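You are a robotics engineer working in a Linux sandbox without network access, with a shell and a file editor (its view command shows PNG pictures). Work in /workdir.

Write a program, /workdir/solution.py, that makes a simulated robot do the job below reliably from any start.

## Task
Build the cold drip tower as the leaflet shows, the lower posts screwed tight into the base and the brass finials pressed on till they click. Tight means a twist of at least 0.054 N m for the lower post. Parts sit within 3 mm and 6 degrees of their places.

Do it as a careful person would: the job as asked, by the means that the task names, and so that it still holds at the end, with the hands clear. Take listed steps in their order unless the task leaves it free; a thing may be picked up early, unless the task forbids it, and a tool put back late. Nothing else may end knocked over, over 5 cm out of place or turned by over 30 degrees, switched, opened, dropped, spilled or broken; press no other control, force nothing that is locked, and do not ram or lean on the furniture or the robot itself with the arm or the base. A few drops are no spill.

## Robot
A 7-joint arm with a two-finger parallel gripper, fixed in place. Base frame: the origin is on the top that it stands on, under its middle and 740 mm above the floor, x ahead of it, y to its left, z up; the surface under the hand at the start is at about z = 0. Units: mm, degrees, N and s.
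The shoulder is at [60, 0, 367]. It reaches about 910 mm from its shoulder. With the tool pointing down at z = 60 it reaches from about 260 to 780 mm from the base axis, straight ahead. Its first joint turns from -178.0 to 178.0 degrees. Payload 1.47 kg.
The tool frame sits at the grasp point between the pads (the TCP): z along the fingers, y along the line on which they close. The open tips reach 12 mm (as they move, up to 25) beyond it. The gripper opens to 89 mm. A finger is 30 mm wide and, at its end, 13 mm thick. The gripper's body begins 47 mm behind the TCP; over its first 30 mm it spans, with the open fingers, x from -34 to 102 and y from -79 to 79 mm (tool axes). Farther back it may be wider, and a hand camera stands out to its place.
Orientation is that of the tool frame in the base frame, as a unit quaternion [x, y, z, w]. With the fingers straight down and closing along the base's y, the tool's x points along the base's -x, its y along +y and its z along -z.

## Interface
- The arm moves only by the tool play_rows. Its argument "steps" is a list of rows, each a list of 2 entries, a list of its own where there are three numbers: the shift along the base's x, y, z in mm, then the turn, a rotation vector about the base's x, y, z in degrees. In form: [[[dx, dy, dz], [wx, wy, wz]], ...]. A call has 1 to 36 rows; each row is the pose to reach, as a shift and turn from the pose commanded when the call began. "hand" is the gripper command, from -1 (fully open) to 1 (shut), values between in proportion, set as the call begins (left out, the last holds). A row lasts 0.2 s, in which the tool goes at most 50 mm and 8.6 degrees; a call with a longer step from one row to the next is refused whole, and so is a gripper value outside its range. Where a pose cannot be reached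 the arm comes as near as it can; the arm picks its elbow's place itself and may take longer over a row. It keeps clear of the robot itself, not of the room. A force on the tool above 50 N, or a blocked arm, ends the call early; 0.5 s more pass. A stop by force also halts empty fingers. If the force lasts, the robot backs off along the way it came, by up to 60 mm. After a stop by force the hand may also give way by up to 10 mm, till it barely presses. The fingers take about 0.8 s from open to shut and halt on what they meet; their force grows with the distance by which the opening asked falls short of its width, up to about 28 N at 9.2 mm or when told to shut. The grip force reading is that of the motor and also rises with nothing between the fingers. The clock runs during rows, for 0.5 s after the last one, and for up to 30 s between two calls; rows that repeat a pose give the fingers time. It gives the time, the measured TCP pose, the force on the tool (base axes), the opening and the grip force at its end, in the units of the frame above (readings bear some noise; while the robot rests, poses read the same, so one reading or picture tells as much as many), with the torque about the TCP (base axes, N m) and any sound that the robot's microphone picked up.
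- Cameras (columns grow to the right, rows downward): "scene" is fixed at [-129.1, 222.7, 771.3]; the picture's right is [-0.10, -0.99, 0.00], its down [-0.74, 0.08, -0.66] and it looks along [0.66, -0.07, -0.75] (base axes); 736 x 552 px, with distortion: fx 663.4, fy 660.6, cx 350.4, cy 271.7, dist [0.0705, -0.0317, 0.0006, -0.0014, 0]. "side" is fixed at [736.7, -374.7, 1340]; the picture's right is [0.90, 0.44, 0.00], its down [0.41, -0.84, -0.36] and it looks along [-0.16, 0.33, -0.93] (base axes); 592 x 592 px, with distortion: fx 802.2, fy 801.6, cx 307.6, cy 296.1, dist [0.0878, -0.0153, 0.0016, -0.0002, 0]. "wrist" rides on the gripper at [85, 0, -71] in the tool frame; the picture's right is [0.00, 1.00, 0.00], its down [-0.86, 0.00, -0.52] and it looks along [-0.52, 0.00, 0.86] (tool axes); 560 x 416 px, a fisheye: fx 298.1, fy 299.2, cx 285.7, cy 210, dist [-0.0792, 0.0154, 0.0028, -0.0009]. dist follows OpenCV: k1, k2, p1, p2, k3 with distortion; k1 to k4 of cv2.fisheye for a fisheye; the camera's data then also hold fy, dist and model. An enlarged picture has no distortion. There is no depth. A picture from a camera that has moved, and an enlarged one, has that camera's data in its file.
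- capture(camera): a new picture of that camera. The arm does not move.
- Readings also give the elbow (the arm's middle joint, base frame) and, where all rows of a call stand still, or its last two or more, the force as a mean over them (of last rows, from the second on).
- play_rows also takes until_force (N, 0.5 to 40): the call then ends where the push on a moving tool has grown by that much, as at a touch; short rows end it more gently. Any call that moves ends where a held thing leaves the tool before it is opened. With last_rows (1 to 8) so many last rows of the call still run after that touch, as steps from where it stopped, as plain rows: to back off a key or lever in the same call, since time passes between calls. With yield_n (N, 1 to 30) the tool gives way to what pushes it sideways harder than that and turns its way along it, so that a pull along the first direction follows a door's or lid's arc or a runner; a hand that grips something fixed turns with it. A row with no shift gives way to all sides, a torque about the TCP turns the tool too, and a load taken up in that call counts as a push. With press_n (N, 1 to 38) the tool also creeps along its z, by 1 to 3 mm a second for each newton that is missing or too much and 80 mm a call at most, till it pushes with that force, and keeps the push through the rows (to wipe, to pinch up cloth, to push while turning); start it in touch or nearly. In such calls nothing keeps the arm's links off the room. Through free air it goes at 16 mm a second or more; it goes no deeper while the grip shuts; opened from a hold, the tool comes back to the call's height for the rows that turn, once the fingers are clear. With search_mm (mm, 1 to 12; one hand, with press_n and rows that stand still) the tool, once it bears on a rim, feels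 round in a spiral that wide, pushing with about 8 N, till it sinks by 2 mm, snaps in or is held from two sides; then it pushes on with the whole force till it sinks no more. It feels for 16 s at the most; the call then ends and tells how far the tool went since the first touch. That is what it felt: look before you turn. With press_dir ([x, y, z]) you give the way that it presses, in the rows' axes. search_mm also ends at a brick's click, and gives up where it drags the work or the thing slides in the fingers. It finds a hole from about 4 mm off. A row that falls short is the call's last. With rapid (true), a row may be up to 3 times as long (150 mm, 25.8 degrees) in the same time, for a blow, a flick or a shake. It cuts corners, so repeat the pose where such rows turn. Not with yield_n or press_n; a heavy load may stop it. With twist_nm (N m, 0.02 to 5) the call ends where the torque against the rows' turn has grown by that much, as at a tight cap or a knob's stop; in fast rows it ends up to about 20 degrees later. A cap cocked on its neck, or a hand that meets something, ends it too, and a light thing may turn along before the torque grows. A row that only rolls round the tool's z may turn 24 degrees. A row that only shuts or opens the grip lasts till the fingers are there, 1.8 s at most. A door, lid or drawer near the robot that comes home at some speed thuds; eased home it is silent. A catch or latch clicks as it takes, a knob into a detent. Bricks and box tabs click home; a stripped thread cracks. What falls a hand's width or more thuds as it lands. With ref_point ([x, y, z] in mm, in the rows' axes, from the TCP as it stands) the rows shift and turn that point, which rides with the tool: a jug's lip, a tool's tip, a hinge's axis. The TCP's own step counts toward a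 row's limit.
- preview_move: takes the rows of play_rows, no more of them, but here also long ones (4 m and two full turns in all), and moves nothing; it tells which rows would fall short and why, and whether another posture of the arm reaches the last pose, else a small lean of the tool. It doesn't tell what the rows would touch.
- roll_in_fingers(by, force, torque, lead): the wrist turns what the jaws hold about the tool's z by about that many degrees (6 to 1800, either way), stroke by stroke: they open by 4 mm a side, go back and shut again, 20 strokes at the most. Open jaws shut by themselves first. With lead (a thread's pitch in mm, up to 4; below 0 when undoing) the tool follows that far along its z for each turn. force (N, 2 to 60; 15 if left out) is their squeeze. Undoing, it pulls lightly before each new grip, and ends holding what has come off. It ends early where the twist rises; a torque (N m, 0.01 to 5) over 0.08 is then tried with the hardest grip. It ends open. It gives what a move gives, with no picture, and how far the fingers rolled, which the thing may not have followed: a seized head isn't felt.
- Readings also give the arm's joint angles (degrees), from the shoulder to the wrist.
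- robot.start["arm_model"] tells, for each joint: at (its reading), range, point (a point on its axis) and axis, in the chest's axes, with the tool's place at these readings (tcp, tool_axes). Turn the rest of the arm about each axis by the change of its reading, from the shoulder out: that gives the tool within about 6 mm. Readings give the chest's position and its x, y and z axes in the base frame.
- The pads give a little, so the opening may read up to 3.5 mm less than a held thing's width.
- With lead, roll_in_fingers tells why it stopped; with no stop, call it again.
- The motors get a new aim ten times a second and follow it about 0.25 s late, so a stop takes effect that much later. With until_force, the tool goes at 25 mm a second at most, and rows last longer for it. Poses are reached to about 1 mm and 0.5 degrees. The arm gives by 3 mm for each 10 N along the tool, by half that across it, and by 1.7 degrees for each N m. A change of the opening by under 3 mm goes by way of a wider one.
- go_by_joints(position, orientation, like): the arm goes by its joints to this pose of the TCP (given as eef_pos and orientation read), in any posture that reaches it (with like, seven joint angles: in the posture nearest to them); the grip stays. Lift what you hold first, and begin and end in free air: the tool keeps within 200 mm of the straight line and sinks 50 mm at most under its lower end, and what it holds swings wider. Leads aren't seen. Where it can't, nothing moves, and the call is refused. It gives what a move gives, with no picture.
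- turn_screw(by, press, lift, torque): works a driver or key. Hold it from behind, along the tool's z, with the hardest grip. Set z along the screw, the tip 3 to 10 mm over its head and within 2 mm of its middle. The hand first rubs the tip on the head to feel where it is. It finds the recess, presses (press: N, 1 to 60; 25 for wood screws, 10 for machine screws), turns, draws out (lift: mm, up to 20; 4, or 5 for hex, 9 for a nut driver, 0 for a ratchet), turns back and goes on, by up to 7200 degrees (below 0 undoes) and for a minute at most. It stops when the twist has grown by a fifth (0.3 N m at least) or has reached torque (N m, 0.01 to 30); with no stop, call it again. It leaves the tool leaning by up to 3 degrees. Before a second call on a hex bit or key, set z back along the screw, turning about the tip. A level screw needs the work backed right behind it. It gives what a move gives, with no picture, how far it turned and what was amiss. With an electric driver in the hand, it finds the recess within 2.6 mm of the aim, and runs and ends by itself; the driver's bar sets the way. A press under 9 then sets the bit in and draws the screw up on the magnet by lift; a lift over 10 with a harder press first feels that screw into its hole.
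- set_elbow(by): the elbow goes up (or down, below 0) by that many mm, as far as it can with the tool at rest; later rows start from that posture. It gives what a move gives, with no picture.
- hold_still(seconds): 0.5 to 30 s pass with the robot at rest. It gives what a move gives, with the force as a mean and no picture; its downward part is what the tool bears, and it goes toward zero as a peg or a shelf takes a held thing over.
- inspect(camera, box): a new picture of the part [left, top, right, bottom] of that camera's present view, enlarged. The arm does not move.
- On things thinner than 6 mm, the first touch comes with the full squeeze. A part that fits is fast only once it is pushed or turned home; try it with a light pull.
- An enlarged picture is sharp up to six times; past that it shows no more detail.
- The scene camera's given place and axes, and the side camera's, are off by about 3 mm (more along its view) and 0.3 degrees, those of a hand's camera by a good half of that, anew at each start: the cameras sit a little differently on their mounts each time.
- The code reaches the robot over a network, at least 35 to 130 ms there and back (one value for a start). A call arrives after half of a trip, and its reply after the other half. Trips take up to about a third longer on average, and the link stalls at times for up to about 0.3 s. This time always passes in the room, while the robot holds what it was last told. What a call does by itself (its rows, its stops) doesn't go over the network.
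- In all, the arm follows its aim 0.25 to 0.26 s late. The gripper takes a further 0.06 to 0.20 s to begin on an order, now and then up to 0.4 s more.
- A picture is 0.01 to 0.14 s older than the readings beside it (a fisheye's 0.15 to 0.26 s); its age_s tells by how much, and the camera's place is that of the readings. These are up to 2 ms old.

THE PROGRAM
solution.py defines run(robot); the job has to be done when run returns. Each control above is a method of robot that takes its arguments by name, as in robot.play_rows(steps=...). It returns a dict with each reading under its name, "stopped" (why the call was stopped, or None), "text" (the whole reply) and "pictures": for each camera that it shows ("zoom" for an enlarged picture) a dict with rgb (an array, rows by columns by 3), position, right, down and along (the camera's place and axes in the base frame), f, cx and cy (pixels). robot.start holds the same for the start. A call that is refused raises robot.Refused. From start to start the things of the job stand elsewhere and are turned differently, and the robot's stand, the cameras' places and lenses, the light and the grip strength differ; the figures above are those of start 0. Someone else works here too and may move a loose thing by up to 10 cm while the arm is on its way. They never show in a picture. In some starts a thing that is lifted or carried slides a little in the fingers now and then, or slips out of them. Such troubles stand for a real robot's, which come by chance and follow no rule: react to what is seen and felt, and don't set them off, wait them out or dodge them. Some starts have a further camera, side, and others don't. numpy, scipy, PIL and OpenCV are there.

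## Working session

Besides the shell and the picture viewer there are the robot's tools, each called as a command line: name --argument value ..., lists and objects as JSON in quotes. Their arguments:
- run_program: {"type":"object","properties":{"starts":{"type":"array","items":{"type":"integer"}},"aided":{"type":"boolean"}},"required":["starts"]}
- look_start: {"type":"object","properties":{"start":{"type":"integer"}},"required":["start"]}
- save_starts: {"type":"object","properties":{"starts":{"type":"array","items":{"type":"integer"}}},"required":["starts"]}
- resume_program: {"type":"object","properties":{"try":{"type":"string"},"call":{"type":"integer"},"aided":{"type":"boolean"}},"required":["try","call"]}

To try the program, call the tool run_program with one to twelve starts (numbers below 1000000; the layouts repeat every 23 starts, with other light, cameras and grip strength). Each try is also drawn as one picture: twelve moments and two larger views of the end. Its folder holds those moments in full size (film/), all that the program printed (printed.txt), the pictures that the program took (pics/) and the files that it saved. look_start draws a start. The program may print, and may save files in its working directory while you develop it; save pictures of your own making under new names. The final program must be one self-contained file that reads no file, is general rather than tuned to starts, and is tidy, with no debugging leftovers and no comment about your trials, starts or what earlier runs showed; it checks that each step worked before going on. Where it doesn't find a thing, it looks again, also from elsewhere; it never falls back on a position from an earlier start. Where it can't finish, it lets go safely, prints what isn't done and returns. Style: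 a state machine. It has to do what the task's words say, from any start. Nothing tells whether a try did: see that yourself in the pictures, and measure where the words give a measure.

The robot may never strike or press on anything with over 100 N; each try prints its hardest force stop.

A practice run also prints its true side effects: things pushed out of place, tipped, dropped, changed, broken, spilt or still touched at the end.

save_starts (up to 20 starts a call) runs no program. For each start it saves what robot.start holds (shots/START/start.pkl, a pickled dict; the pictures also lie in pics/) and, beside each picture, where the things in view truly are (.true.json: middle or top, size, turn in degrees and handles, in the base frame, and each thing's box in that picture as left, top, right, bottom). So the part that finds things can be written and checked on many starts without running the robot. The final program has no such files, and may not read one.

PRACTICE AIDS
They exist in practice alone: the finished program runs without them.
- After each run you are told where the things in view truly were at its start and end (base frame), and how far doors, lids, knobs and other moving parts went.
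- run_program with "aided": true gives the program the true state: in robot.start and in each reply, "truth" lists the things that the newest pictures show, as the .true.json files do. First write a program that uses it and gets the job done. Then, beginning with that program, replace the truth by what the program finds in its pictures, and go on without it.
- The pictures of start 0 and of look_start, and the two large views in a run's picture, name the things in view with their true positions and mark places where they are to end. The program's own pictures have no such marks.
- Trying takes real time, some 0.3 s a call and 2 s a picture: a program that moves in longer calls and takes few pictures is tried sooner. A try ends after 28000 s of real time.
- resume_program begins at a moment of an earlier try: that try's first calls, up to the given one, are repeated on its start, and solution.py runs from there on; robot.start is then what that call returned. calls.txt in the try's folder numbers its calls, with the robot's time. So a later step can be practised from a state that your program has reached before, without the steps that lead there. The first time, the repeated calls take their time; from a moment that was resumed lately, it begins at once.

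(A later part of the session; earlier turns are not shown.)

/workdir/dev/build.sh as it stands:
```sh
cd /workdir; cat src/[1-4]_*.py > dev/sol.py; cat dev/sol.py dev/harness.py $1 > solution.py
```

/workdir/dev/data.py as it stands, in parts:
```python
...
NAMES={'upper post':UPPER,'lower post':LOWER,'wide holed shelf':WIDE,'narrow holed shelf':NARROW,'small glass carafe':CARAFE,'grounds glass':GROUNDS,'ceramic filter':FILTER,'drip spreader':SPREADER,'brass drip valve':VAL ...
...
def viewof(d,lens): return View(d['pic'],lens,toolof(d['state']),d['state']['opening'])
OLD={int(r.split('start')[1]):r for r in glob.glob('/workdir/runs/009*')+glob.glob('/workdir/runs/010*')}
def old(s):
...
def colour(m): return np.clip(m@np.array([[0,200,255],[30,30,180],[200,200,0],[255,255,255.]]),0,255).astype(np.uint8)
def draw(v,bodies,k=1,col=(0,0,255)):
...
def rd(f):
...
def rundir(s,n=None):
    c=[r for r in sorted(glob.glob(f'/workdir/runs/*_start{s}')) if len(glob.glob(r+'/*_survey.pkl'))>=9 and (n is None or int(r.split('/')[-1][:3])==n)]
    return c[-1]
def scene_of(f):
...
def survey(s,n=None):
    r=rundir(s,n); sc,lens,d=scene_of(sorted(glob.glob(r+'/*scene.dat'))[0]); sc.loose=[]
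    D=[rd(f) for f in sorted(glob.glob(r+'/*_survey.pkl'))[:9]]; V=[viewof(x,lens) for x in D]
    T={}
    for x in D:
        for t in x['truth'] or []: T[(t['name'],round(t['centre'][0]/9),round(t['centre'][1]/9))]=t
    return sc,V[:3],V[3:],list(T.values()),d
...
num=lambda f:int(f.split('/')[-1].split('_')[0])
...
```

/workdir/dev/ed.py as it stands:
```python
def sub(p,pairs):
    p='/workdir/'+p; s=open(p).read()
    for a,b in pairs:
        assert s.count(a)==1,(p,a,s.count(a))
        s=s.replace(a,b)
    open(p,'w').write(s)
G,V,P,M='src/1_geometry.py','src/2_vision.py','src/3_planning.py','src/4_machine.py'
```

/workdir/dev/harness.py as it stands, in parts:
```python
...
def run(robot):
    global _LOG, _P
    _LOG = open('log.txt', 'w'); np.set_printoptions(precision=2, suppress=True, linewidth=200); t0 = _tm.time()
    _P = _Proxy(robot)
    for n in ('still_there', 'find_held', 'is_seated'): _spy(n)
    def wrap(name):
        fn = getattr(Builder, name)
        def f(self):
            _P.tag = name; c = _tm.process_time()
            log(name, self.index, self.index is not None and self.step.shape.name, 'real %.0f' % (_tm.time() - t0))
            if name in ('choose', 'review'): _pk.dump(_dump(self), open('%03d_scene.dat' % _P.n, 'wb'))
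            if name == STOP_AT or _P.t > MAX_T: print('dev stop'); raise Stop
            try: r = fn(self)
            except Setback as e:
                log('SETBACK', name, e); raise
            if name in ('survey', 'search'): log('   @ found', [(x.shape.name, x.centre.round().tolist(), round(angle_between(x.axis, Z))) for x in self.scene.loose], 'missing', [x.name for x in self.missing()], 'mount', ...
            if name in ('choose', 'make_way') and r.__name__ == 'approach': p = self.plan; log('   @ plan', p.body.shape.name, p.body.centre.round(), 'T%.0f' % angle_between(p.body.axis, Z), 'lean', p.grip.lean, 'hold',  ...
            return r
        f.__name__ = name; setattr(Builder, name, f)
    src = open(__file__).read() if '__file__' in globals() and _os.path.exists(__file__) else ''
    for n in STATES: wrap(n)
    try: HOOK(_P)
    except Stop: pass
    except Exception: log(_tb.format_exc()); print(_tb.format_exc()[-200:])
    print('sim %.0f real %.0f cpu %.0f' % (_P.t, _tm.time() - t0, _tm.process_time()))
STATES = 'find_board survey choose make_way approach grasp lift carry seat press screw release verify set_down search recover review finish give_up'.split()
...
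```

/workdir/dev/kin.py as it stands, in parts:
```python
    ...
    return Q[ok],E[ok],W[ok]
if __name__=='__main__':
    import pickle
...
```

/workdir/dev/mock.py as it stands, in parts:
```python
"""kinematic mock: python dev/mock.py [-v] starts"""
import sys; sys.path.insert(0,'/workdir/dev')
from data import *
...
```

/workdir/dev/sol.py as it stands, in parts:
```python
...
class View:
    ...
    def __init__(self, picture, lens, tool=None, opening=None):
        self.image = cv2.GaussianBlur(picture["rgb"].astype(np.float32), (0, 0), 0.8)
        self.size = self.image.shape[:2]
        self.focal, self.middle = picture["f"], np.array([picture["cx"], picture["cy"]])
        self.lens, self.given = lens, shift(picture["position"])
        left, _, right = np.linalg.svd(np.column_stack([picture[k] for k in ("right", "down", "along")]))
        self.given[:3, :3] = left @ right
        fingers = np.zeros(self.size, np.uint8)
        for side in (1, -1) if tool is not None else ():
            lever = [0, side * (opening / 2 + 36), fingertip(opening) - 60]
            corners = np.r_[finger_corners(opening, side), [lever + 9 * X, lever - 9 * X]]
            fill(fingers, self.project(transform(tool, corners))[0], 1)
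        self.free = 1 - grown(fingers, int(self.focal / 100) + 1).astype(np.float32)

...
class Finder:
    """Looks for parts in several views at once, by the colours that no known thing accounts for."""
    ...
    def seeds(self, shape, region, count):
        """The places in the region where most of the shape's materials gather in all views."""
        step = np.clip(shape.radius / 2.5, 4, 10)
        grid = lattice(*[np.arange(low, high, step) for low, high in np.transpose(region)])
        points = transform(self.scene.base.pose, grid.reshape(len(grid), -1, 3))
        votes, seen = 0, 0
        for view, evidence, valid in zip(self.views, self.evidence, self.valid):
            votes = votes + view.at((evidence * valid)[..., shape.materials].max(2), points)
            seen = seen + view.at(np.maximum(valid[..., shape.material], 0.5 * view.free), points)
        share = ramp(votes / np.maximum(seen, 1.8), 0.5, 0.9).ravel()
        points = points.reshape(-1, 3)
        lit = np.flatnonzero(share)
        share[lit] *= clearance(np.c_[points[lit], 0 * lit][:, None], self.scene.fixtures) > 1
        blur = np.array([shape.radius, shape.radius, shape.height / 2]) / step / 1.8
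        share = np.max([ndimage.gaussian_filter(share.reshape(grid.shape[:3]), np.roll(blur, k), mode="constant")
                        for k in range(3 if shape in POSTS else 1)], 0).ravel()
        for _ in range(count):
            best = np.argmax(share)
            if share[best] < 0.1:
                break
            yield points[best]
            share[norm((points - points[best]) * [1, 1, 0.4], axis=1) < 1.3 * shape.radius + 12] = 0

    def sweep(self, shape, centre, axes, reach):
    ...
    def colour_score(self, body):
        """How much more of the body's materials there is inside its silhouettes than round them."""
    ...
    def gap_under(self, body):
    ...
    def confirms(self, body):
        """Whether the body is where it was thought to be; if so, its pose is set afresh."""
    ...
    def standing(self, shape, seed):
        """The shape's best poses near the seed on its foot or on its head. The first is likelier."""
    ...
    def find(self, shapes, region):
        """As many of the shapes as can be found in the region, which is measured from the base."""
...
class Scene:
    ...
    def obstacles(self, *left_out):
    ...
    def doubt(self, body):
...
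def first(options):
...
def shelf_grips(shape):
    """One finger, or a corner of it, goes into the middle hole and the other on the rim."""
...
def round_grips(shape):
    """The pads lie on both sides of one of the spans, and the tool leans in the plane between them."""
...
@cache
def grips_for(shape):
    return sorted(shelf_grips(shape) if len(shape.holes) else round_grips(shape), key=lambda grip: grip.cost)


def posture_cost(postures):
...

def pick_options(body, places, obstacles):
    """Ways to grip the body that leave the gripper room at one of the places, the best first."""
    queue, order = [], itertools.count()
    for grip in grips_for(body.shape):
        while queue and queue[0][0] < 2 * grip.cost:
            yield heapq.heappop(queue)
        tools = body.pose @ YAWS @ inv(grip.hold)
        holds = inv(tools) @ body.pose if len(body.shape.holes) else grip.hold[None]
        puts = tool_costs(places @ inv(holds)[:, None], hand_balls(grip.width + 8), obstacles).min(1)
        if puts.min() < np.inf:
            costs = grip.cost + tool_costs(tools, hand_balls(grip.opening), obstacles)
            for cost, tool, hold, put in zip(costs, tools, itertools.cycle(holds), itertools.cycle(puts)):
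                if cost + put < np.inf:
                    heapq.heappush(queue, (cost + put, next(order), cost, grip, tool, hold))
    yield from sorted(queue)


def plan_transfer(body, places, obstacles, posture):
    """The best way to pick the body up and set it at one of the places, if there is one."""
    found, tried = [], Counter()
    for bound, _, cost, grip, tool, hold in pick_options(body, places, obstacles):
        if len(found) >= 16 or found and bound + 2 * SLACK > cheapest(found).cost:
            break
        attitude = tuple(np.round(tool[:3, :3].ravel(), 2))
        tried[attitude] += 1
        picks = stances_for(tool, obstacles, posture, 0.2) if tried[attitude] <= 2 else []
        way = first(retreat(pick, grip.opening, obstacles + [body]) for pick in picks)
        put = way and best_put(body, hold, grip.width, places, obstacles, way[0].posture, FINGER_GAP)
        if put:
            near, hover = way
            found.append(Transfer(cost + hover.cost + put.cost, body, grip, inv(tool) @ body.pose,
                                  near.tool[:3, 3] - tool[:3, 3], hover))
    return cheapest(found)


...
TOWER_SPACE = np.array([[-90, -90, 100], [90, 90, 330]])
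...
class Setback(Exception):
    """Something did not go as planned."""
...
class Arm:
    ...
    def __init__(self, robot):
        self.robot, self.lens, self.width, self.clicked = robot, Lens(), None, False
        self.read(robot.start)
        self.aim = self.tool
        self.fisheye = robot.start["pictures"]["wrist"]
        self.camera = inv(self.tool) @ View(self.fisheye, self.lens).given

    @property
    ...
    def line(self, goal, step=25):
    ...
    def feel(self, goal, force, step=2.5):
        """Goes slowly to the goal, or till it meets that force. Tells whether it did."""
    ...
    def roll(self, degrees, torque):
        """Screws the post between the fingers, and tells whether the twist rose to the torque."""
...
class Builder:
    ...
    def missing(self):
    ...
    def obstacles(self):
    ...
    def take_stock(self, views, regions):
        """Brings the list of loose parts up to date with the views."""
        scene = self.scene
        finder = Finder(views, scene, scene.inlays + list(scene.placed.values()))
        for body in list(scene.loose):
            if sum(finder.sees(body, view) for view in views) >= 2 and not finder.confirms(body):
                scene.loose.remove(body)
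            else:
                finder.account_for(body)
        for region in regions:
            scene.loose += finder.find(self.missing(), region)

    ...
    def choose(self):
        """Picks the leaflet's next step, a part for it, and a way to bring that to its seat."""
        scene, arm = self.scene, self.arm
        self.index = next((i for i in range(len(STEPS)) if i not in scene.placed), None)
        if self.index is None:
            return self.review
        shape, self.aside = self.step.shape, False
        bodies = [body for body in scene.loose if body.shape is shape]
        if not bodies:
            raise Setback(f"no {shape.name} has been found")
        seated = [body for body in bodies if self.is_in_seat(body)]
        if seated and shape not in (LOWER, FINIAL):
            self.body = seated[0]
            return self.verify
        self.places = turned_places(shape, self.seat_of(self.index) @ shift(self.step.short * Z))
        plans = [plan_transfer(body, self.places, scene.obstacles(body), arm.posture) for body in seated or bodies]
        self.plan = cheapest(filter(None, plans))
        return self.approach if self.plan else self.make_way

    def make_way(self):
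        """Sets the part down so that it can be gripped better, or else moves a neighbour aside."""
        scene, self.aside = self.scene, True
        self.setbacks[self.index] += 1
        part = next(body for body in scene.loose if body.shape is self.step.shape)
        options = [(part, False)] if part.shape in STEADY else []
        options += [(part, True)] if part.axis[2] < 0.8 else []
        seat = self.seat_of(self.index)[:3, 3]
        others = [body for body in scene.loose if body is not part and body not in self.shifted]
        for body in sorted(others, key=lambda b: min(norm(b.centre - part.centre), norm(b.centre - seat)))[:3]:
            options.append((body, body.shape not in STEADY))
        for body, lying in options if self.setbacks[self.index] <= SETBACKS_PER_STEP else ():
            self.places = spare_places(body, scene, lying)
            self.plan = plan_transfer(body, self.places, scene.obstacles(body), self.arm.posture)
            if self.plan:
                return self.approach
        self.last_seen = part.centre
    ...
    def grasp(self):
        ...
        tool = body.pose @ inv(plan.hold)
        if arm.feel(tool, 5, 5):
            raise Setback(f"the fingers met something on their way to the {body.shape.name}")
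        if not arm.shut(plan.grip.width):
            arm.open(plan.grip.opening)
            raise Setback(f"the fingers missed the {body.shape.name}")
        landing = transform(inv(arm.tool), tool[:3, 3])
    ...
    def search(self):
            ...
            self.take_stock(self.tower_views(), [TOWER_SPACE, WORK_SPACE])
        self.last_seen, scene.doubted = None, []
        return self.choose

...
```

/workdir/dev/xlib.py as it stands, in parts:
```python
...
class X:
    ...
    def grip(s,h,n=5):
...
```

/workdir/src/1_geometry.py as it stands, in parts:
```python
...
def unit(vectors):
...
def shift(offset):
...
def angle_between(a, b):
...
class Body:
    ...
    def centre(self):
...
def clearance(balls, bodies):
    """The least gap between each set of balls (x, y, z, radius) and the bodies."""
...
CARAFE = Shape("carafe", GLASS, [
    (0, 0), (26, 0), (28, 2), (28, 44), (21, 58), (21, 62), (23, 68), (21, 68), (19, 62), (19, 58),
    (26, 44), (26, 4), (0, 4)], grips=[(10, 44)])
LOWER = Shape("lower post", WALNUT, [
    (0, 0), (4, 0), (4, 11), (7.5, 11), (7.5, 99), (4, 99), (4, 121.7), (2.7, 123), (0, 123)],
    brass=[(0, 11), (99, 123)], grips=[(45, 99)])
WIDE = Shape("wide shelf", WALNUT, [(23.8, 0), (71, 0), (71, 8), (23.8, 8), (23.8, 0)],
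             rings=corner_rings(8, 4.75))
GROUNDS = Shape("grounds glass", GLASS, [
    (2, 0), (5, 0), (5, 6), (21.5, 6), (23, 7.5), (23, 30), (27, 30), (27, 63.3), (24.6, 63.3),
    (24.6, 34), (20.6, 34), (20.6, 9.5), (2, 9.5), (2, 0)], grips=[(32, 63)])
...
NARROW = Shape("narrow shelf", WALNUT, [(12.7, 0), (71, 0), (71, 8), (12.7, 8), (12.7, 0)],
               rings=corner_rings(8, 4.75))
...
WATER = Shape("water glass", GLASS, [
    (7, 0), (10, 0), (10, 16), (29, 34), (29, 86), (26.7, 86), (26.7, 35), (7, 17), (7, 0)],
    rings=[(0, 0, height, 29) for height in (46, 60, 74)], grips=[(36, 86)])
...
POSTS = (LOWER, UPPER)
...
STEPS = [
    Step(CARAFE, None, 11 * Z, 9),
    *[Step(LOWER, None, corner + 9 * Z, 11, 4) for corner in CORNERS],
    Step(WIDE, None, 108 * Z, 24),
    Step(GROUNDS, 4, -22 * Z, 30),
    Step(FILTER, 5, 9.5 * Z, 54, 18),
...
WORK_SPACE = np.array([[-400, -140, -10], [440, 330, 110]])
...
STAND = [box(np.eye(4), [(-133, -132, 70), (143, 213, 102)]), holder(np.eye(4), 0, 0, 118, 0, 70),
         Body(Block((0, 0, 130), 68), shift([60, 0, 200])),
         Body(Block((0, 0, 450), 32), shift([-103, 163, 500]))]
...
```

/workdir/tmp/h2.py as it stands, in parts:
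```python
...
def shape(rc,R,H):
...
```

```bash
cd /workdir; for s in 24 28 30; do echo == $s; sh dev/sum.sh 028_start$s "lower post" | cut -c1-200; done
```

```text
== 24
@ drops {2: 130, 4: 114, 11: 405, 16: 364, 17: 36}
found lower post 423,-151,75 T0; lower post 458,-186,75 T0; lower post 494,-222,75 T0; filter 457,-93,27 T34 missing []
@ plan carafe [ 239. -332.   45.] T0 lean 0 hold [ 0. -0. 41.] cost 0.5
SETBACK approach the carafe is not where it was seen
search 0 carafe
found lower post 423,-151,75 T0; lower post 458,-186,75 T0; lower post 494,-222,75 T0; filter 457,-93,27 T34 missing []
@ plan carafe [ 287. -287.   45.] T0 lean 0 hold [ 0.  0. 41.] cost 0.4
@ plan lower post [ 494. -222.   75.] T0 lean 0 hold [ 0.  0. 95.] cost 0.2
screw 1 lower post
103 241 roll1500 [437.5, -326.0, 115.7] o 22.8 F [-0.5, -0.1, -0.4] fingers rolled: 1041.0 ; strokes: 8 ; stopped: the twist at the wrist rose to the torque asked for
104 253 roll90 [437.4, -326.0, 115.5] o 22.8 F [-0.2, -0.5, -1.1] fingers rolled: 2.0 ; strokes: 2 ; stopped: the twist at the wrist rose to the torque asked for
@ plan lower post [ 458. -186.   75.] T0 lean 0 hold [ 0.  0. 95.] cost 0.4
@ FORCED DROP lower post [ 428. -231.  154.]
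121 heard: thud
SETBACK carry the part left the fingers
search 2 lower post
found lower post 423,-151,75 T0; filter 457,-92,27 T34; lower post 338,-245,15 T90 missing []
@ plan lower post [ 423. -151.   75.] T0 lean 0 hold [ 0.  0. 95.] cost 0.3
screw 2 lower post
163 424 roll1500 [340.8, -351.1, 116.0] o 22.7 F [0.0, -0.5, -0.6] fingers rolled: 1056.0 ; strokes: 8 ; stopped: the twist at the wrist rose to the torque asked for
164 435 roll90 [340.7, -351.2, 115.8] o 22.7 F [-0.2, 0.0, 0.7] fingers rolled: 2.0 ; strokes: 2 ; stopped: the twist at the wrist rose to the torque asked for
make_way 3 lower post
@ plan grounds glass [ 379. -184.   42.] T0 lean -30 hold [26. -0. 53.] cost 2.8
search 3 lower post
found filter 457,-92,27 T32; lower post 337,-243,19 T89; grounds glass 354,-135,38 T80 missing []
@ plan lower post [ 337. -243.   19.] T89 lean -75 hold [81.  0. 44.] cost 6.3
SETBACK grasp the fingers met something on their way to the lower post
search 3 lower post
found filter 457,-92,27 T32; lower post 337,-244,19 T90; grounds glass 354,-135,37 T80 missing []
@ plan lower post [ 337. -244.   19.] T90 lean -75 hold [84.  0. 47.] cost 6.6
SETBACK seat the lower post does not go into its seat
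search 3 lower post
found filter 457,-92,27 T31; grounds glass 354,-135,37 T80; lower post 336,-243,19 T92 missing []
@ plan lower post [ 336. -243.   19.] T92 lean -75 hold [84.  0. 47.] cost 7.0
SETBACK seat the lower post does not go into its seat
search 3 lower post
found filter 457,-92,27 T31; grounds glass 354,-135,37 T80; lower post 336,-244,18 T90 missing []
@ plan lower post [ 336. -244.   18.] T90 lean -75 hold [84.  0. 47.] cost 6.9
SETBACK seat the lower post does not go into its seat
search 3 lower post
found filter 458,-92,27 T30; grounds glass 354,-135,38 T80; lower post 335,-245,18 T90 missing []
@ plan lower post [ 335. -245.   18.] T90 lean -75 hold [81. -0. 44.] cost 6.7
SETBACK grasp the fingers met something on their way to the lower post
search 3 lower post
found filter 458,-92,27 T30; grounds glass 354,-135,38 T80; lower post 335,-245,19 T89 missing []
@ plan lower post [ 335. -245.   19.] T89 lean -75 hold [84. -0. 47.] cost 6.5
SETBACK seat the lower post does not go into its seat
search 3 lower post
found filter 458,-92,27 T30; grounds glass 354,-135,38 T80; lower post 334,-244,18 T90 missing []
give_up 3 lower post
== 28
@ drops {0: 46, 1: 41, 3: 363, 4: 26, 5: 59, 8: 242, 11: 49, 12: 52, 14: 388, 15: 40, 16: 72}
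found lower post 456,193,75 T0; lower post 406,193,75 T0; lower post 506,193,76 T0 missing []
@ plan carafe [382.  24.  46.] T0 lean 0 hold [ 0. -0. 41.] cost 0.4
@ FORCED DROP carafe [380.  26. 103.]
SETBACK lift the part left the fingers
search 0 carafe
found lower post 456,193,75 T0; lower post 406,193,75 T0; lower post 506,193,76 T0 missing []
@ plan carafe [381.  25.  45.] T0 lean 0 hold [ 0.  0. 41.] cost 0.4
@ plan lower post [456. 193.  75.] T0 lean 0 hold [-0. -0. 95.] cost 0.2
@ FORCED DROP lower post [456. 194. 121.]
SETBACK lift the part left the fingers
search 1 lower post
found lower post 406,193,75 T0; lower post 506,193,75 T0; lower post 513,217,21 T94 missing []
@ plan lower post [506. 193.  75.] T0 lean 0 hold [ 0.  0. 95.] cost 0.4
screw 1 lower post
114 281 roll1500 [539.5, 78.9, 114.7] o 23.0 F [0.7, 0.1, -0.9] fingers rolled: 1059.0 ; strokes: 9 ; stopped: the twist at the wrist rose to the torque asked for
115 294 roll90 [539.3, 78.9, 114.4] o 23.0 F [-0.1, 1.0, 0.4] fingers rolled: 13.0 ; strokes: 2 ; stopped: the twist at the wrist rose to the torque asked for
@ plan lower post [406. 193.  75.] T0 lean 0 hold [ 0.  0. 95.] cost 0.5
screw 2 lower post
137 404 roll1500 [489.6, -8.5, 114.7] o 22.9 F [-0.4, -0.1, 0.7] fingers rolled: 1056.0 ; strokes: 8 ; stopped: the twist at the wrist rose to the torque asked for
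138 417 roll90 [489.7, -8.4, 114.6] o 22.9 F [0.6, -0.3, 0.1] fingers rolled: 28.0 ; strokes: 2 ; stopped: the twist at the wrist rose to the torque asked for
@ plan lower post [513. 217.  21.] T94 lean 90 hold [-72.   0.  22.] cost 6.9
SETBACK grasp the fingers met something on their way to the lower post
search 3 lower post
found lower post 513,216,23 T96 missing []
@ plan lower post [513. 216.  23.] T96 lean 90 hold [-72.   0.  18.] cost 6.8
SETBACK grasp the fingers met something on their way to the lower post
search 3 lower post
found lower post 513,217,23 T96 missing []
@ plan lower post [513. 217.  23.] T96 lean 75 hold [-93.  -0.  47.] cost 7.0
@ FORCED DROP lower post [558.  88. 217.]
198 heard: thud
SETBACK carry the part left the fingers
search 3 lower post
found  missing ['lower post']
SETBACK choose no lower post has been found
search 3 lower post
found  missing ['lower post']
SETBACK choose no lower post has been found
search 3 lower post
found  missing ['lower post']
SETBACK choose no lower post has been found
search 3 lower post
found lower post 656,59,19 T90 missing []
make_way 3 lower post
SETBACK make_way the lower post cannot be gripped
give_up 3 lower post
== 30
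@ drops {1: 48, 2: 39, 8: 31, 15: 53}
found lower post 422,-150,74 T0; lower post 458,-185,74 T0; lower post 493,-220,75 T0 missing []
@ plan carafe [ 267. -284.   45.] T0 lean 0 hold [-0.  0. 41.] cost 0.5
@ plan lower post [ 493. -220.   75.] T0 lean 0 hold [ 0.  0. 95.] cost 0.2
@ FORCED DROP lower post [ 493. -220.  133.]
SETBACK lift the part left the fingers
search 1 lower post
found lower post 422,-150,74 T0; lower post 458,-185,74 T0; lower post 515,-263,24 T83 missing []
@ plan lower post [ 458. -185.   74.] T0 lean 0 hold [ 0.  0. 95.] cost 0.2
screw 1 lower post
91 235 roll1500 [437.3, -325.8, 116.0] o 22.9 F [-0.2, 0.8, 0.8] fingers rolled: 1042.0 ; strokes: 8 ; stopped: the twist at the wrist rose to the torque asked for
92 246 roll90 [437.2, -325.7, 115.8] o 22.9 F [0.6, -1.1, 0.0] fingers rolled: 2.0 ; strokes: 2 ; stopped: the twist at the wrist rose to the torque asked for
@ plan lower post [ 422. -150.   74.] T0 lean 0 hold [-0.  0. 95.] cost 0.6
@ FORCED DROP lower post [ 421. -150.  114.]
SETBACK lift the part slid in the fingers
search 2 lower post
found lower post 515,-263,24 T83; lower post 423,-150,74 T0 missing []
@ plan lower post [ 423. -150.   74.] T0 lean 0 hold [ 0.  0. 95.] cost 0.5
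screw 2 lower post
150 419 roll1500 [340.8, -350.9, 116.3] o 23.0 F [0.9, 0.0, 1.0] fingers rolled: 1075.0 ; strokes: 8 ; stopped: the twist at the wrist rose to the torque asked for
151 430 roll90 [340.9, -350.9, 116.1] o 23.0 F [-0.3, 0.2, 0.5] fingers rolled: 2.0 ; strokes: 2 ; stopped: the twist at the wrist rose to the torque asked for
@ plan lower post [ 515. -263.   24.] T83 lean -45 hold [60.  0. 82.] cost 3.6
SETBACK seat the lower post does not go into its seat
search 3 lower post
found grounds glass 387,-187,39 T80; lower post 508,-252,27 T80 missing []
@ plan lower post [ 508. -252.   27.] T80 lean -45 hold [51. -0. 73.] cost 3.1
screw 3 lower post
351 801 roll1500 [411.7, -422.2, 117.9] o 22.6 F [0.1, 0.5, 0.8] fingers rolled: 1080.0 ; strokes: 7
352 870 roll1500 [411.1, -421.5, 117.7] o 22.6 F [0.2, 0.2, 0.7] fingers rolled: 1080.0 ; strokes: 7
353 938 roll1500 [410.6, -422.2, 117.8] o 22.6 F [-0.1, -0.7, 1.2] fingers rolled: 1080.0 ; strokes: 7
SETBACK screw the post does not come tight
search 3 lower post
found grounds glass 387,-187,38 T79 missing ['lower post']
SETBACK choose no lower post has been found
search 3 lower post
found grounds glass 387,-187,38 T80 missing ['lower post']
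SETBACK choose no lower post has been found
search 3 lower post
found grounds glass 387,-187,38 T80 missing ['lower post']
SETBACK choose no lower post has been found
search 3 lower post
found grounds glass 387,-187,38 T80 missing ['lower post', 'wide shelf']
SETBACK choose no lower post has been found
search 3 lower post
found grounds glass 387,-187,38 T80 missing ['lower post']
SETBACK choose no lower post has been found
search 3 lower post
found grounds glass 387,-187,38 T80 missing ['lower post']
give_up 3 lower post
```

```bash
cd /workdir; cat > tmp/e.py <<'EOF'
import sys; sys.path.insert(0,'/workdir/dev')
from ed import *
sub(P,[
('''@cache
def grips_for(shape):
    return sorted(shelf_grips(shape) if len(shape.holes) else round_grips(shape), key=lambda grip: grip.cost)
''','''@cache
def grips_for(shape, exact):
    """The grips, the best first. A post is set exactly only if the camera sees its foot from the side."""
    grips = shelf_grips(shape) if len(shape.holes) else round_grips(shape)
    return sorted((grip for grip in grips if grip.lean >= -15 or not (exact and shape in POSTS)),
                  key=lambda grip: grip.cost)
'''),
('def pick_options(body, places, obstacles):','def pick_options(body, grips, places, obstacles):'),
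('    for grip in grips_for(body.shape):\n','    for grip in grips:\n'),
('def plan_transfer(body, places, obstacles, posture):','def plan_transfer(body, places, obstacles, posture, exact):'),
('in pick_options(body, places, obstacles):','in pick_options(body, grips_for(body.shape, exact), places, obstacles):'),
])
sub(M,[
('scene.obstacles(body), arm.posture) for body in seated or bodies]','scene.obstacles(body), arm.posture, exact=True)\n                 for body in seated or bodies]'),
('scene.obstacles(body), self.arm.posture)\n            if self.plan:','scene.obstacles(body), self.arm.posture, exact=False)\n            if self.plan:'),
('''        if arm.feel(tool, 5, 5):
            raise Setback(f"the fingers met something on their way to the {body.shape.name}")
        if not arm.shut''','''        if arm.feel(tool, 5, 5):
            if norm(arm.tool[:3, 3] - tool[:3, 3]) > 3:
                raise Setback(f"the fingers met something on their way to the {body.shape.name}")
            arm.line(shift(0.8 * unit(plan.back)) @ arm.aim)
        if not arm.shut'''),
('''        self.aim = self.tool
        return "rose to the torque" in self.text''','''        self.aim = self.tool
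        if "hold nothing" in self.text:
            raise Setback("the post is not between the fingers")
        return "rose to the torque" in self.text'''),
('''and not finder.confirms(body):
                scene.loose.remove(body)''','''and not finder.confirms(body):
                scene.doubt(body)'''),
('''        self.last_seen, scene.doubted = None, []
''','''        self.last_seen, scene.doubted = None, [body for body in scene.doubted if body.shape in self.missing()]
'''),
])
EOF
python tmp/e.py; sh dev/build.sh; grep -n "plan_transfer\|grips_for" dev/*.py | grep -v "^dev/sol" | head; export OMP_NUM_THREADS=1; (timeout 560 python dev/mock.py 0 2 4 6 > tmp/mA.txt 2>&1 &) ; timeout 560 python dev/mock.py 10 11 17 19 > tmp/mB.txt 2>&1; sleep 5; cat tmp/mA.txt tmp/mB.txt | cut -c1-420
```

```text
The tower is built.
0 cara L0 c0.4; lowe L0 c0.2; lowe L0 c0.3; lowe L0 c0.6; wide L0 c0.7; grou L0 c0.4; filt L0 c4.0; spre L0 c2.1; uppe L0 c0.2; uppe L0 c0.6; uppe L0 c0.4; narr L-45 c4.8; fini L0 c1.7; fini L0 c2.0; fini L0 c2.9; valv L0 c2.5; wate L0 c0.7; lid L30 c4.9;  | placed 18 sim 788 calls 259 pics 76 cpu 199
The tower is built.
10 cara L0 c0.3; lowe L0 c0.2; lowe L0 c0.3; lowe L0 c0.6; wide L0 c0.7; grou L0 c0.6; filt L0 c3.9; spre L0 c2.0; uppe L0 c0.2; uppe L0 c0.4; uppe L0 c0.6; narr L-45 c4.8; fini L0 c1.7; fini L0 c2.9; fini L30 c6.0; valv L-60 c5.7; wate L30 c1.7; lid L0 c2.3;  | placed 18 sim 785 calls 256 pics 76 cpu 253
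```

```bash
cd /workdir; nproc; ps aux --sort=-%cpu | head -5 | cut -c1-150; cat tmp/mA.txt tmp/mB.txt | cut -c1-100; python - <<'EOF'
import time,numpy as np
t=time.time(); c=time.process_time()
s=0
for i in range(10**7): s+=i
print(time.time()-t,time.process_time()-c)
EOF
```

```text
2
USER       PID %CPU %MEM    VSZ   RSS TTY      STAT START   TIME COMMAND
root         1  0.5  0.3  67496 13064 ?        S<Ll 16:36   0:30 /process_api --firecracker-init --addr 0.0.0.0:2024 --max-ws-buffer-size 32768 --bloc
root      1650  0.3  0.0      0     0 ?        I    17:49   0:04 [kdamond.0]
root      1587  0.0  0.0      0     0 ?        I    17:23   0:01 [kworker/0:0-virtio_vsock]
The tower is built.
0 cara L0 c0.4; lowe L0 c0.2; lowe L0 c0.3; lowe L0 c0.6; wide L0 c0.7; grou L0 c0.4; filt L0 c4.0; 
The tower is built.
10 cara L0 c0.3; lowe L0 c0.2; lowe L0 c0.3; lowe L0 c0.6; wide L0 c0.7; grou L0 c0.6; filt L0 c3.9;
9.767136573791504 3.8375640179999997
```

```bash
cd /workdir; cat > dev/sv.py <<'EOF'
"""python dev/sv.py RUN first last [region]: Finder afresh on saved pictures, against the truth"""
import sys; sys.path.insert(0,'/workdir/dev')
from data import *
INV={v.name:k for k,v in NAMES.items()}
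def check(run,a,b,regions=None,only=None):
    r='/workdir/runs/'+run; F=[f for f in sorted(glob.glob(r+'/*.pkl'),key=num) if a<=num(f)<=b]
    S=sorted(glob.glob(r+'/*scene.dat'),key=num); S0=[f for f in S if num(f)<=a] or S[:1]
    sc,lens,_=scene_of(S0[-1]); D=[rd(f) for f in F]; D=[d for d in D if d['pic']['position'][2]<700]; V=[viewof(d,lens) for d in D]; T={}
    for x in D:
        for t in x['truth'] or []: T[(t['name'],round(t['centre'][0]/9),round(t['centre'][1]/9))]=t
    T=list(T.values()); t0=time.process_time()
    keep=[x for x in sc.loose if only and x.shape.name not in only]
    fd=Finder(V,sc,sc.inlays+list(sc.placed.values())+keep)
    want=list((Counter(s.shape for s in STEPS)-Counter(x.shape for x in keep+list(sc.placed.values()))).elements())
    found=[]
    for reg in regions or [WORK_SPACE]:
        found+=fd.find(list((Counter(want)-Counter(x.shape for x in found)).elements()),reg)
    out=[]
    for x in found:
        t=min([t for t in T if t['name']==INV[x.shape.name]],key=lambda t:norm(t['centre']-x.centre),default=None)
        e=norm(t['centre']-x.centre) if t else 99; dt=abs(angle_between(x.axis,Z)-t['tilt']) if t else 99
        if e>2 or dt>3 or only: out.append('%s %s T%.0f err %.1f dT %.0f'%(x.shape.name,x.centre.round(),angle_between(x.axis,Z),e,dt))
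    print(run,a,b,len(V),'views; missing',[s.name for s in (Counter(want)-Counter(x.shape for x in found)).elements()],out,'cpu %.0f'%(time.process_time()-t0),flush=True)
    return sc,V,T,fd,found
if __name__=='__main__':
    for run in sys.argv[1:]:
        F=sorted(glob.glob('/workdir/runs/'+run+'/*_survey.pkl'),key=num)[:9]; check(run,num(F[0]),num(F[-1]))
EOF
export OMP_NUM_THREADS=1; ls runs/028_start28/*search.pkl | xargs -n1 basename | tr '\n' ' '; echo; ls runs/028_start30/*search.pkl | xargs -n1 basename | tr '\n' ' '; echo;  ls runs/028_start26/*search.pkl | xargs -n1 basename | tr '\n' ' '; echo; (timeout 500 python dev/sv.py 027_start48 027_start52 > tmp/a.txt 2>&1 &); timeout 500 python dev/sv.py 027_start50 027_start33; sleep 10; cat tmp/a.txt; grep -A1 -m1 "^survey" runs/027_start50/log.txt | head -1;  grep -m1 "^choose" runs/027_start50/log.txt
```

```text
046_search.pkl 049_search.pkl 052_search.pkl 091_search.pkl 094_search.pkl 097_search.pkl 157_search.pkl 160_search.pkl 163_search.pkl 178_search.pkl 181_search.pkl 184_search.pkl 204_search.pkl 207_search.pkl 210_search.pkl 213_search.pkl 216_search.pkl 219_search.pkl 222_search.pkl 225_search.pkl 228_search.pkl 231_search.pkl 234_search.pkl 237_search.pkl 241_search.pkl 244_search.pkl 247_search.pkl 250_search.pkl 253_search.pkl 256_search.pkl 259_search.pkl 262_search.pkl 265_search.pkl 268_search.pkl 271_search.pkl 274_search.pkl 277_search.pkl 280_search.pkl 283_search.pkl 286_search.pkl 289_search.pkl 292_search.pkl 295_search.pkl 298_search.pkl 302_search.pkl 305_search.pkl 308_search.pkl 311_search.pkl 314_search.pkl 317_search.pkl 320_search.pkl 323_search.pkl 
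068_search.pkl 071_search.pkl 074_search.pkl 126_search.pkl 129_search.pkl 132_search.pkl 258_search.pkl 261_search.pkl 264_search.pkl 359_search.pkl 362_search.pkl 365_search.pkl 368_search.pkl 371_search.pkl 375_search.pkl 378_search.pkl 381_search.pkl 384_search.pkl 387_search.pkl 390_search.pkl 393_search.pkl 396_search.pkl 399_search.pkl 402_search.pkl 405_search.pkl 408_search.pkl 411_search.pkl 414_search.pkl 417_search.pkl 421_search.pkl 425_search.pkl 428_search.pkl 431_search.pkl 434_search.pkl 437_search.pkl 440_search.pkl 443_search.pkl 446_search.pkl 449_search.pkl 452_search.pkl 455_search.pkl 458_search.pkl 461_search.pkl 464_search.pkl 467_search.pkl 470_search.pkl 473_search.pkl 476_search.pkl 479_search.pkl 482_search.pkl 485_search.pkl 488_search.pkl 491_search.pkl 494_search.pkl 497_search.pkl 500_search.pkl 503_search.pkl 506_search.pkl 509_search.pkl 
067_search.pkl 070_search.pkl 073_search.pkl 107_search.pkl 110_search.pkl 113_search.pkl 116_search.pkl 168_search.pkl 171_search.pkl 174_search.pkl 182_search.pkl 185_search.pkl 188_search.pkl 212_search.pkl 215_search.pkl 218_search.pkl 221_search.pkl 224_search.pkl 227_search.pkl 230_search.pkl 233_search.pkl 236_search.pkl 239_search.pkl 278_search.pkl 281_search.pkl 284_search.pkl 287_search.pkl 349_search.pkl 352_search.pkl 355_search.pkl 358_search.pkl 599_search.pkl 602_search.pkl 605_search.pkl 673_search.pkl 677_search.pkl 680_search.pkl 683_search.pkl 697_search.pkl 700_search.pkl 703_search.pkl 774_search.pkl 777_search.pkl 780_search.pkl 847_search.pkl 850_search.pkl 853_search.pkl 
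027_start50 5 30 9 views; missing ['lower post', 'lower post', 'lower post'] ['finial [684. -93.   9.] T83 err 204.8 dT 83'] cpu 54
027_start33 5 30 9 views; missing ['lower post', 'lower post', 'lower post'] ['finial [436. 149.  25.] T0 err 332.5 dT 0'] cpu 37
027_start48 4 28 9 views; missing ['lower post', 'lower post', 'lower post'] ['finial [703. 252.  12.] T0 err 193.2 dT 0'] cpu 50
027_start52 4 29 9 views; missing [] ['water glass [ 631. -256.   41.] T0 err 2.1 dT 0', 'lower post [ 494. -220.   76.] T0 err 50.0 dT 0', 'finial [ 653. -477.   24.] T0 err 271.6 dT 0'] cpu 41
survey None False real 8
choose None False real 162
```

```bash
cd /workdir; export OMP_NUM_THREADS=1; cat > tmp/d.py <<'EOF'
import sys; sys.path.insert(0,'/workdir/dev')
from data import *
r='/workdir/runs/027_start50'
F=sorted(glob.glob(r+'/*_survey.pkl'),key=num)[:9]
sc,lens,_=scene_of(sorted(glob.glob(r+'/*scene.dat'),key=num)[0]); V=[viewof(rd(f),lens) for f in F]
print([(b.shape.name,b.centre.round()) for b in sc.loose if b.shape in POSTS])
fd=Finder(V,sc,sc.inlays+[b for b in sc.loose if b.shape in (WIDE,NARROW,GROUNDS,WATER,CARAFE)])
for seed in fd.seeds(LOWER,WORK_SPACE,13):
    t=time.process_time()
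    print(seed.round(),[(sh.name[:3],round(m.score,2),m.body.centre.round().tolist(),round(angle_between(m.body.axis,Z))) for sh in POSTS for m in fd.standing(sh,seed)],'%.1f'%(time.process_time()-t))
EOF
python tmp/d.py
```

```text
[('upper post', array([625., 193.,  63.])), ('upper post', array([575., 193.,  63.])), ('upper post', array([675., 193.,  63.])), ('lower post', array([405., 193.,  76.])), ('lower post', array([455., 193.,  76.])), ('lower post', array([505., 193.,  77.]))]
[156.  53. 110.] [] 0.0
[156.  77. 110.] [] 0.0
[152.  29. 106.] [] 0.0
[623. 193.  66.] [('low', np.float64(0.67), [624.0, 193.0, 63.0], 0), ('low', np.float64(0.64), [624.0, 193.0, 63.0], 0), ('low', np.float64(0.65), [624.0, 193.0, 63.0], 0), ('low', np.float64(0.64), [624.0, 193.0, 63.0], 0), ('upp', np.float64(0.79), [625.0, 193.0, 63.0], 0), ('upp', np.float64(0.76), [625.0, 193.0, 63.0], 0), ('upp', np.float64(0.65), [625.0, 193.0, 61.0], 180), ('upp', np.float64(0.63), [625.0, 193.0, 61.0], 180)] 2.7
[155. 101. 110.] [] 0.0
[155. 129. 106.] [] 0.0
[155. 153. 106.] [] 0.0
[575. 193.  62.] [('low', np.float64(0.66), [575.0, 194.0, 63.0], 0), ('low', np.float64(0.63), [575.0, 194.0, 63.0], 0), ('low', np.float64(0.65), [575.0, 194.0, 63.0], 0), ('low', np.float64(0.63), [575.0, 194.0, 63.0], 0), ('upp', np.float64(0.82), [575.0, 193.0, 63.0], 0), ('upp', np.float64(0.79), [575.0, 193.0, 63.0], 0), ('upp', np.float64(0.65), [575.0, 193.0, 61.0], 180), ('upp', np.float64(0.63), [575.0, 193.0, 61.0], 180)] 1.9
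[527. 345.  66.] [] 0.0
[803. 193.  42.] [] 0.1
[675. 193.  66.] [('low', np.float64(0.66), [675.0, 193.0, 62.0], 0), ('low', np.float64(0.64), [675.0, 193.0, 62.0], 0), ('low', np.float64(0.64), [675.0, 193.0, 62.0], 0), ('low', np.float64(0.64), [675.0, 193.0, 62.0], 0), ('upp', np.float64(0.76), [675.0, 193.0, 63.0], 0), ('upp', np.float64(0.73), [674.0, 193.0, 63.0], 0), ('upp', np.float64(0.62), [674.0, 193.0, 61.0], 180), ('upp', np.float64(0.6), [674.0, 193.0, 61.0], 179)] 2.2
[551. 341.  66.] [] 0.1
[823. 201.  22.] [] 0.1
```

```bash
cd /workdir; export OMP_NUM_THREADS=1; cat > tmp/d.py <<'EOF'
import sys; sys.path.insert(0,'/workdir/dev')
from data import *
r='/workdir/runs/027_start50'
F=sorted(glob.glob(r+'/*_survey.pkl'),key=num)[:9]
sc,lens,_=scene_of(sorted(glob.glob(r+'/*scene.dat'),key=num)[0]); V=[viewof(rd(f),lens) for f in F]
fd=Finder(V,sc,sc.inlays+[b for b in sc.loose if b.shape in (WIDE,NARROW,GROUNDS,WATER,CARAFE)])
ims=[]
for v,e,va in list(zip(V,fd.evidence,fd.valid))[3:7]:
    ims+=[draw(v,[b for b in sc.loose if b.shape in POSTS]),colour(e*va)]
cv2.imwrite('/workdir/tmp/m.png',cv2.resize(np.vstack([np.hstack(ims[0::2]),np.hstack(ims[1::2])]),None,fx=.6,fy=.6,interpolation=cv2.INTER_AREA))
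print([s.round().tolist() for s in fd.seeds(LOWER,WORK_SPACE,40)])
EOF
python tmp/d.py
```

```text
[[156.0, 53.0, 110.0], [156.0, 77.0, 110.0], [152.0, 29.0, 106.0], [623.0, 193.0, 66.0], [155.0, 101.0, 110.0], [155.0, 129.0, 106.0], [155.0, 153.0, 106.0], [575.0, 193.0, 62.0], [527.0, 345.0, 66.0], [803.0, 193.0, 42.0], [675.0, 193.0, 66.0], [551.0, 341.0, 66.0], [823.0, 201.0, 22.0], [623.0, 273.0, 30.0], [403.0, 193.0, 86.0], [455.0, 193.0, 86.0], [155.0, 177.0, 106.0], [152.0, 5.0, 102.0], [503.0, 193.0, 86.0], [823.0, 225.0, 22.0], [175.0, 89.0, 114.0], [176.0, 65.0, 110.0], [819.0, 177.0, 22.0], [847.0, 201.0, 22.0], [803.0, 213.0, 18.0], [627.0, 293.0, 10.0], [175.0, 113.0, 114.0], [176.0, 41.0, 110.0], [151.0, 201.0, 102.0], [783.0, 201.0, 30.0], [575.0, 345.0, 62.0], [627.0, 253.0, 10.0], [144.0, 9.0, 46.0], [503.0, 345.0, 58.0], [519.0, 341.0, 118.0], [152.0, -19.0, 98.0], [539.0, 341.0, 18.0], [823.0, 189.0, 70.0], [148.0, 37.0, 54.0], [623.0, 193.0, 10.0]]
```

View /workdir/tmp/m.png

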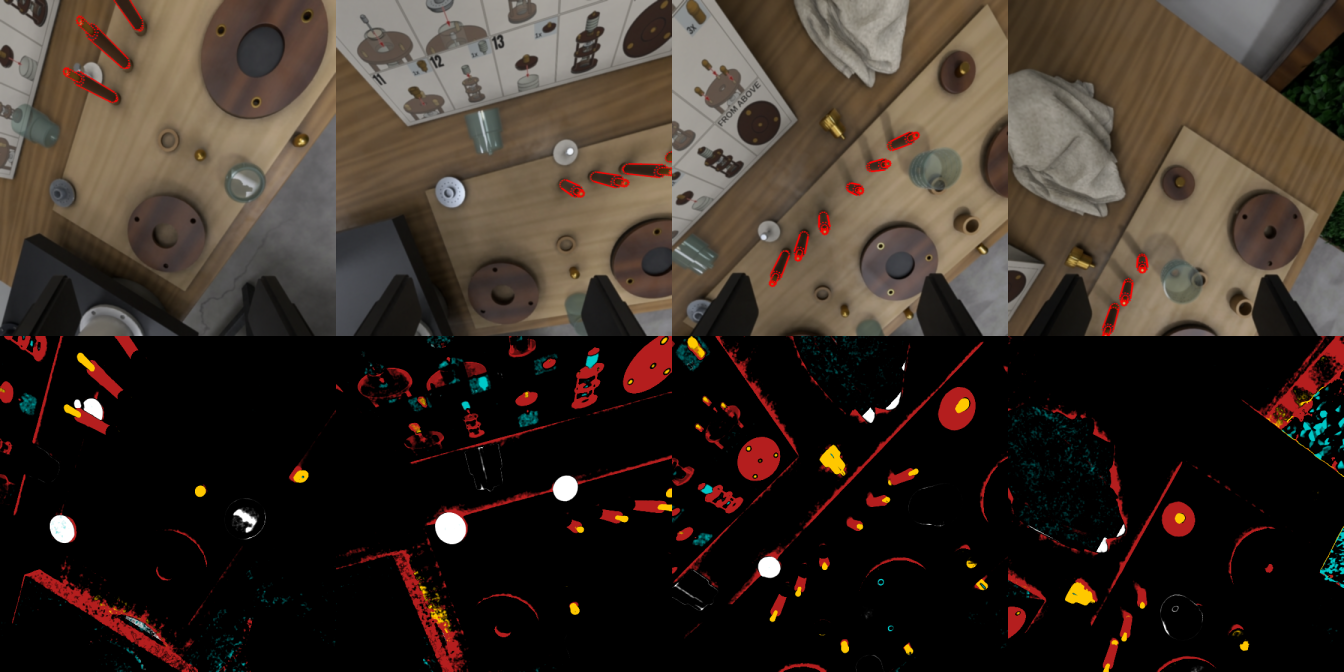

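```bash
cd /workdir; export OMP_NUM_THREADS=1; cat > tmp/e.py <<'EOF'
import sys; sys.path.insert(0,'/workdir/dev')
from ed import *
sub(V,[
('''        share[lit] *= clearance(np.c_[points[lit], 0 * lit][:, None], self.scene.fixtures) > 1
        blur = np.array([shape.radius, shape.radius, shape.height / 2]) / step / 1.8
        share = np.max([ndimage.gaussian_filter(share.reshape(grid.shape[:3]), np.roll(blur, k), mode="constant")
                        for k in range(3 if shape in POSTS else 1)], 0).ravel()
        for _ in range(count):
            best = np.argmax(share)
            if share[best] < 0.1:
                break
            yield points[best]
            share[norm((points - points[best]) * [1, 1, 0.4], axis=1) < 1.3 * shape.radius + 12] = 0
''','''        balls = np.c_[points[lit], 0 * lit][:, None]
        share[lit] *= (clearance(balls, self.scene.fixtures) > 1) & (clearance(balls, STAND) > 30)
        blur, untried = np.array([shape.radius, shape.radius, shape.height / 2]) / step / 1.8, True
        for way in range(3 if shape in POSTS else 1):
            mass = ndimage.gaussian_filter(share.reshape(grid.shape[:3]), np.roll(blur, way), mode="constant")
            for _ in range(count):
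                best = np.argmax(mass.ravel() * untried)
                if mass.flat[best] < 0.1:
                    break
                yield points[best]
                untried &= norm((points - points[best]) * [1, 1, 0.4], axis=1) > 1.3 * shape.radius + 12
'''),
])
EOF
python tmp/e.py; sh dev/build.sh; cat > tmp/d.py <<'EOF'
import sys; sys.path.insert(0,'/workdir/dev')
from sv import *
check('028_start28',204,231,[TOWER_SPACE,WORK_SPACE],only=['lower post'])
check('028_start28',204,213,[TOWER_SPACE,WORK_SPACE],only=['lower post'])
check('028_start28',216,231,only=['lower post'])
check('028_start30',359,368,[TOWER_SPACE,WORK_SPACE],only=['lower post'])
check('028_start30',258,264,only=['lower post'])
check('028_start26',212,221,only=['lower post'])
check('028_start26',224,239,only=['lower post'])
EOF
(timeout 550 python tmp/d.py > tmp/a.txt 2>&1 &); timeout 550 python dev/sv.py 027_start50 027_start33 027_start48 027_start52 028_start24; cat tmp/a.txt
```

```text
027_start50 5 30 9 views; missing [] ['lower post [505. 193.  77.] T0 err 49.7 dT 0', 'finial [684. -93.   9.] T83 err 204.8 dT 83'] cpu 37
027_start33 5 30 9 views; missing [] ['lower post [505. 193.  76.] T0 err 50.4 dT 0', 'finial [436. 149.  25.] T0 err 332.5 dT 0'] cpu 23
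027_start48 4 28 9 views; missing [] ['lower post [505. 193.  76.] T0 err 50.0 dT 0', 'finial [703. 252.  12.] T0 err 193.2 dT 0'] cpu 27
027_start52 4 29 9 views; missing [] ['water glass [ 631. -256.   41.] T0 err 2.1 dT 0', 'lower post [ 494. -220.   76.] T0 err 50.0 dT 0', 'finial [ 653. -477.   24.] T0 err 271.6 dT 0'] cpu 32
028_start24 4 28 9 views; missing [] ['lower post [ 494. -222.   75.] T0 err 51.1 dT 0', 'finial [393. -66.  22.] T2 err 67.1 dT 2'] cpu 44
028_start28 204 231 10 views; missing [] ['lower post [656.  59.  19.] T90 err 1.3 dT 0'] cpu 19
028_start28 204 213 4 views; missing [] ['lower post [656.  60.  19.] T90 err 1.5 dT 0'] cpu 6
028_start28 216 231 6 views; missing [] ['lower post [656.  59.  19.] T90 err 1.1 dT 0'] cpu 11
028_start30 359 368 4 views; missing ['lower post'] [] cpu 10
028_start30 258 264 3 views; missing [] ['lower post [ 514. -263.   25.] T100 err 114.8 dT 100'] cpu 4
028_start26 212 221 4 views; missing ['lower post'] ['lower post [564. 180.  23.] T96 err 119.9 dT 96'] cpu 12
028_start26 224 239 6 views; missing [] ['lower post [445.  36.  60.] T68 err 4.9 dT 1', 'lower post [564. 180.  22.] T96 err 120.3 dT 96'] cpu 8
```

```bash
cd /workdir; export OMP_NUM_THREADS=1; cat > tmp/d.py <<'EOF'
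import sys; sys.path.insert(0,'/workdir/dev')
from sv import *
sc,V,T,fd,found=check('028_start30',359,368,[TOWER_SPACE,WORK_SPACE],only=['lower post'])
print([(t['centre'],t['tilt']) for t in T if t['name']=='lower post'])
for reg in (TOWER_SPACE,WORK_SPACE):
  for seed in fd.seeds(LOWER,reg,8):
    if norm(seed[:2]-[411,-422])<40: print(seed.round(),[(round(m.score,2),m.body.centre.round().tolist(),round(angle_between(m.body.axis,Z)),round(fd.gap_under(m.body),1),round(fd.colour_score(m.body),2)) for m in fd.standing(LOWER,seed)])
cv2.imwrite('/workdir/tmp/m.png',cv2.resize(np.vstack([np.hstack([draw(v,[]) for v in V]),np.hstack([colour(e*va) for e,va in zip(fd.evidence,fd.valid)])]),None,fx=.6,fy=.6,interpolation=cv2.INTER_AREA))
EOF
python tmp/d.py
```

```text
028_start30 359 368 4 views; missing ['lower post'] [] cpu 13
[([340.0, -352.0, 83.0], 0), ([437.0, -326.0, 83.0], 0)]
[ 410. -423.  119.] []
[ 413. -423.   93.] []
```

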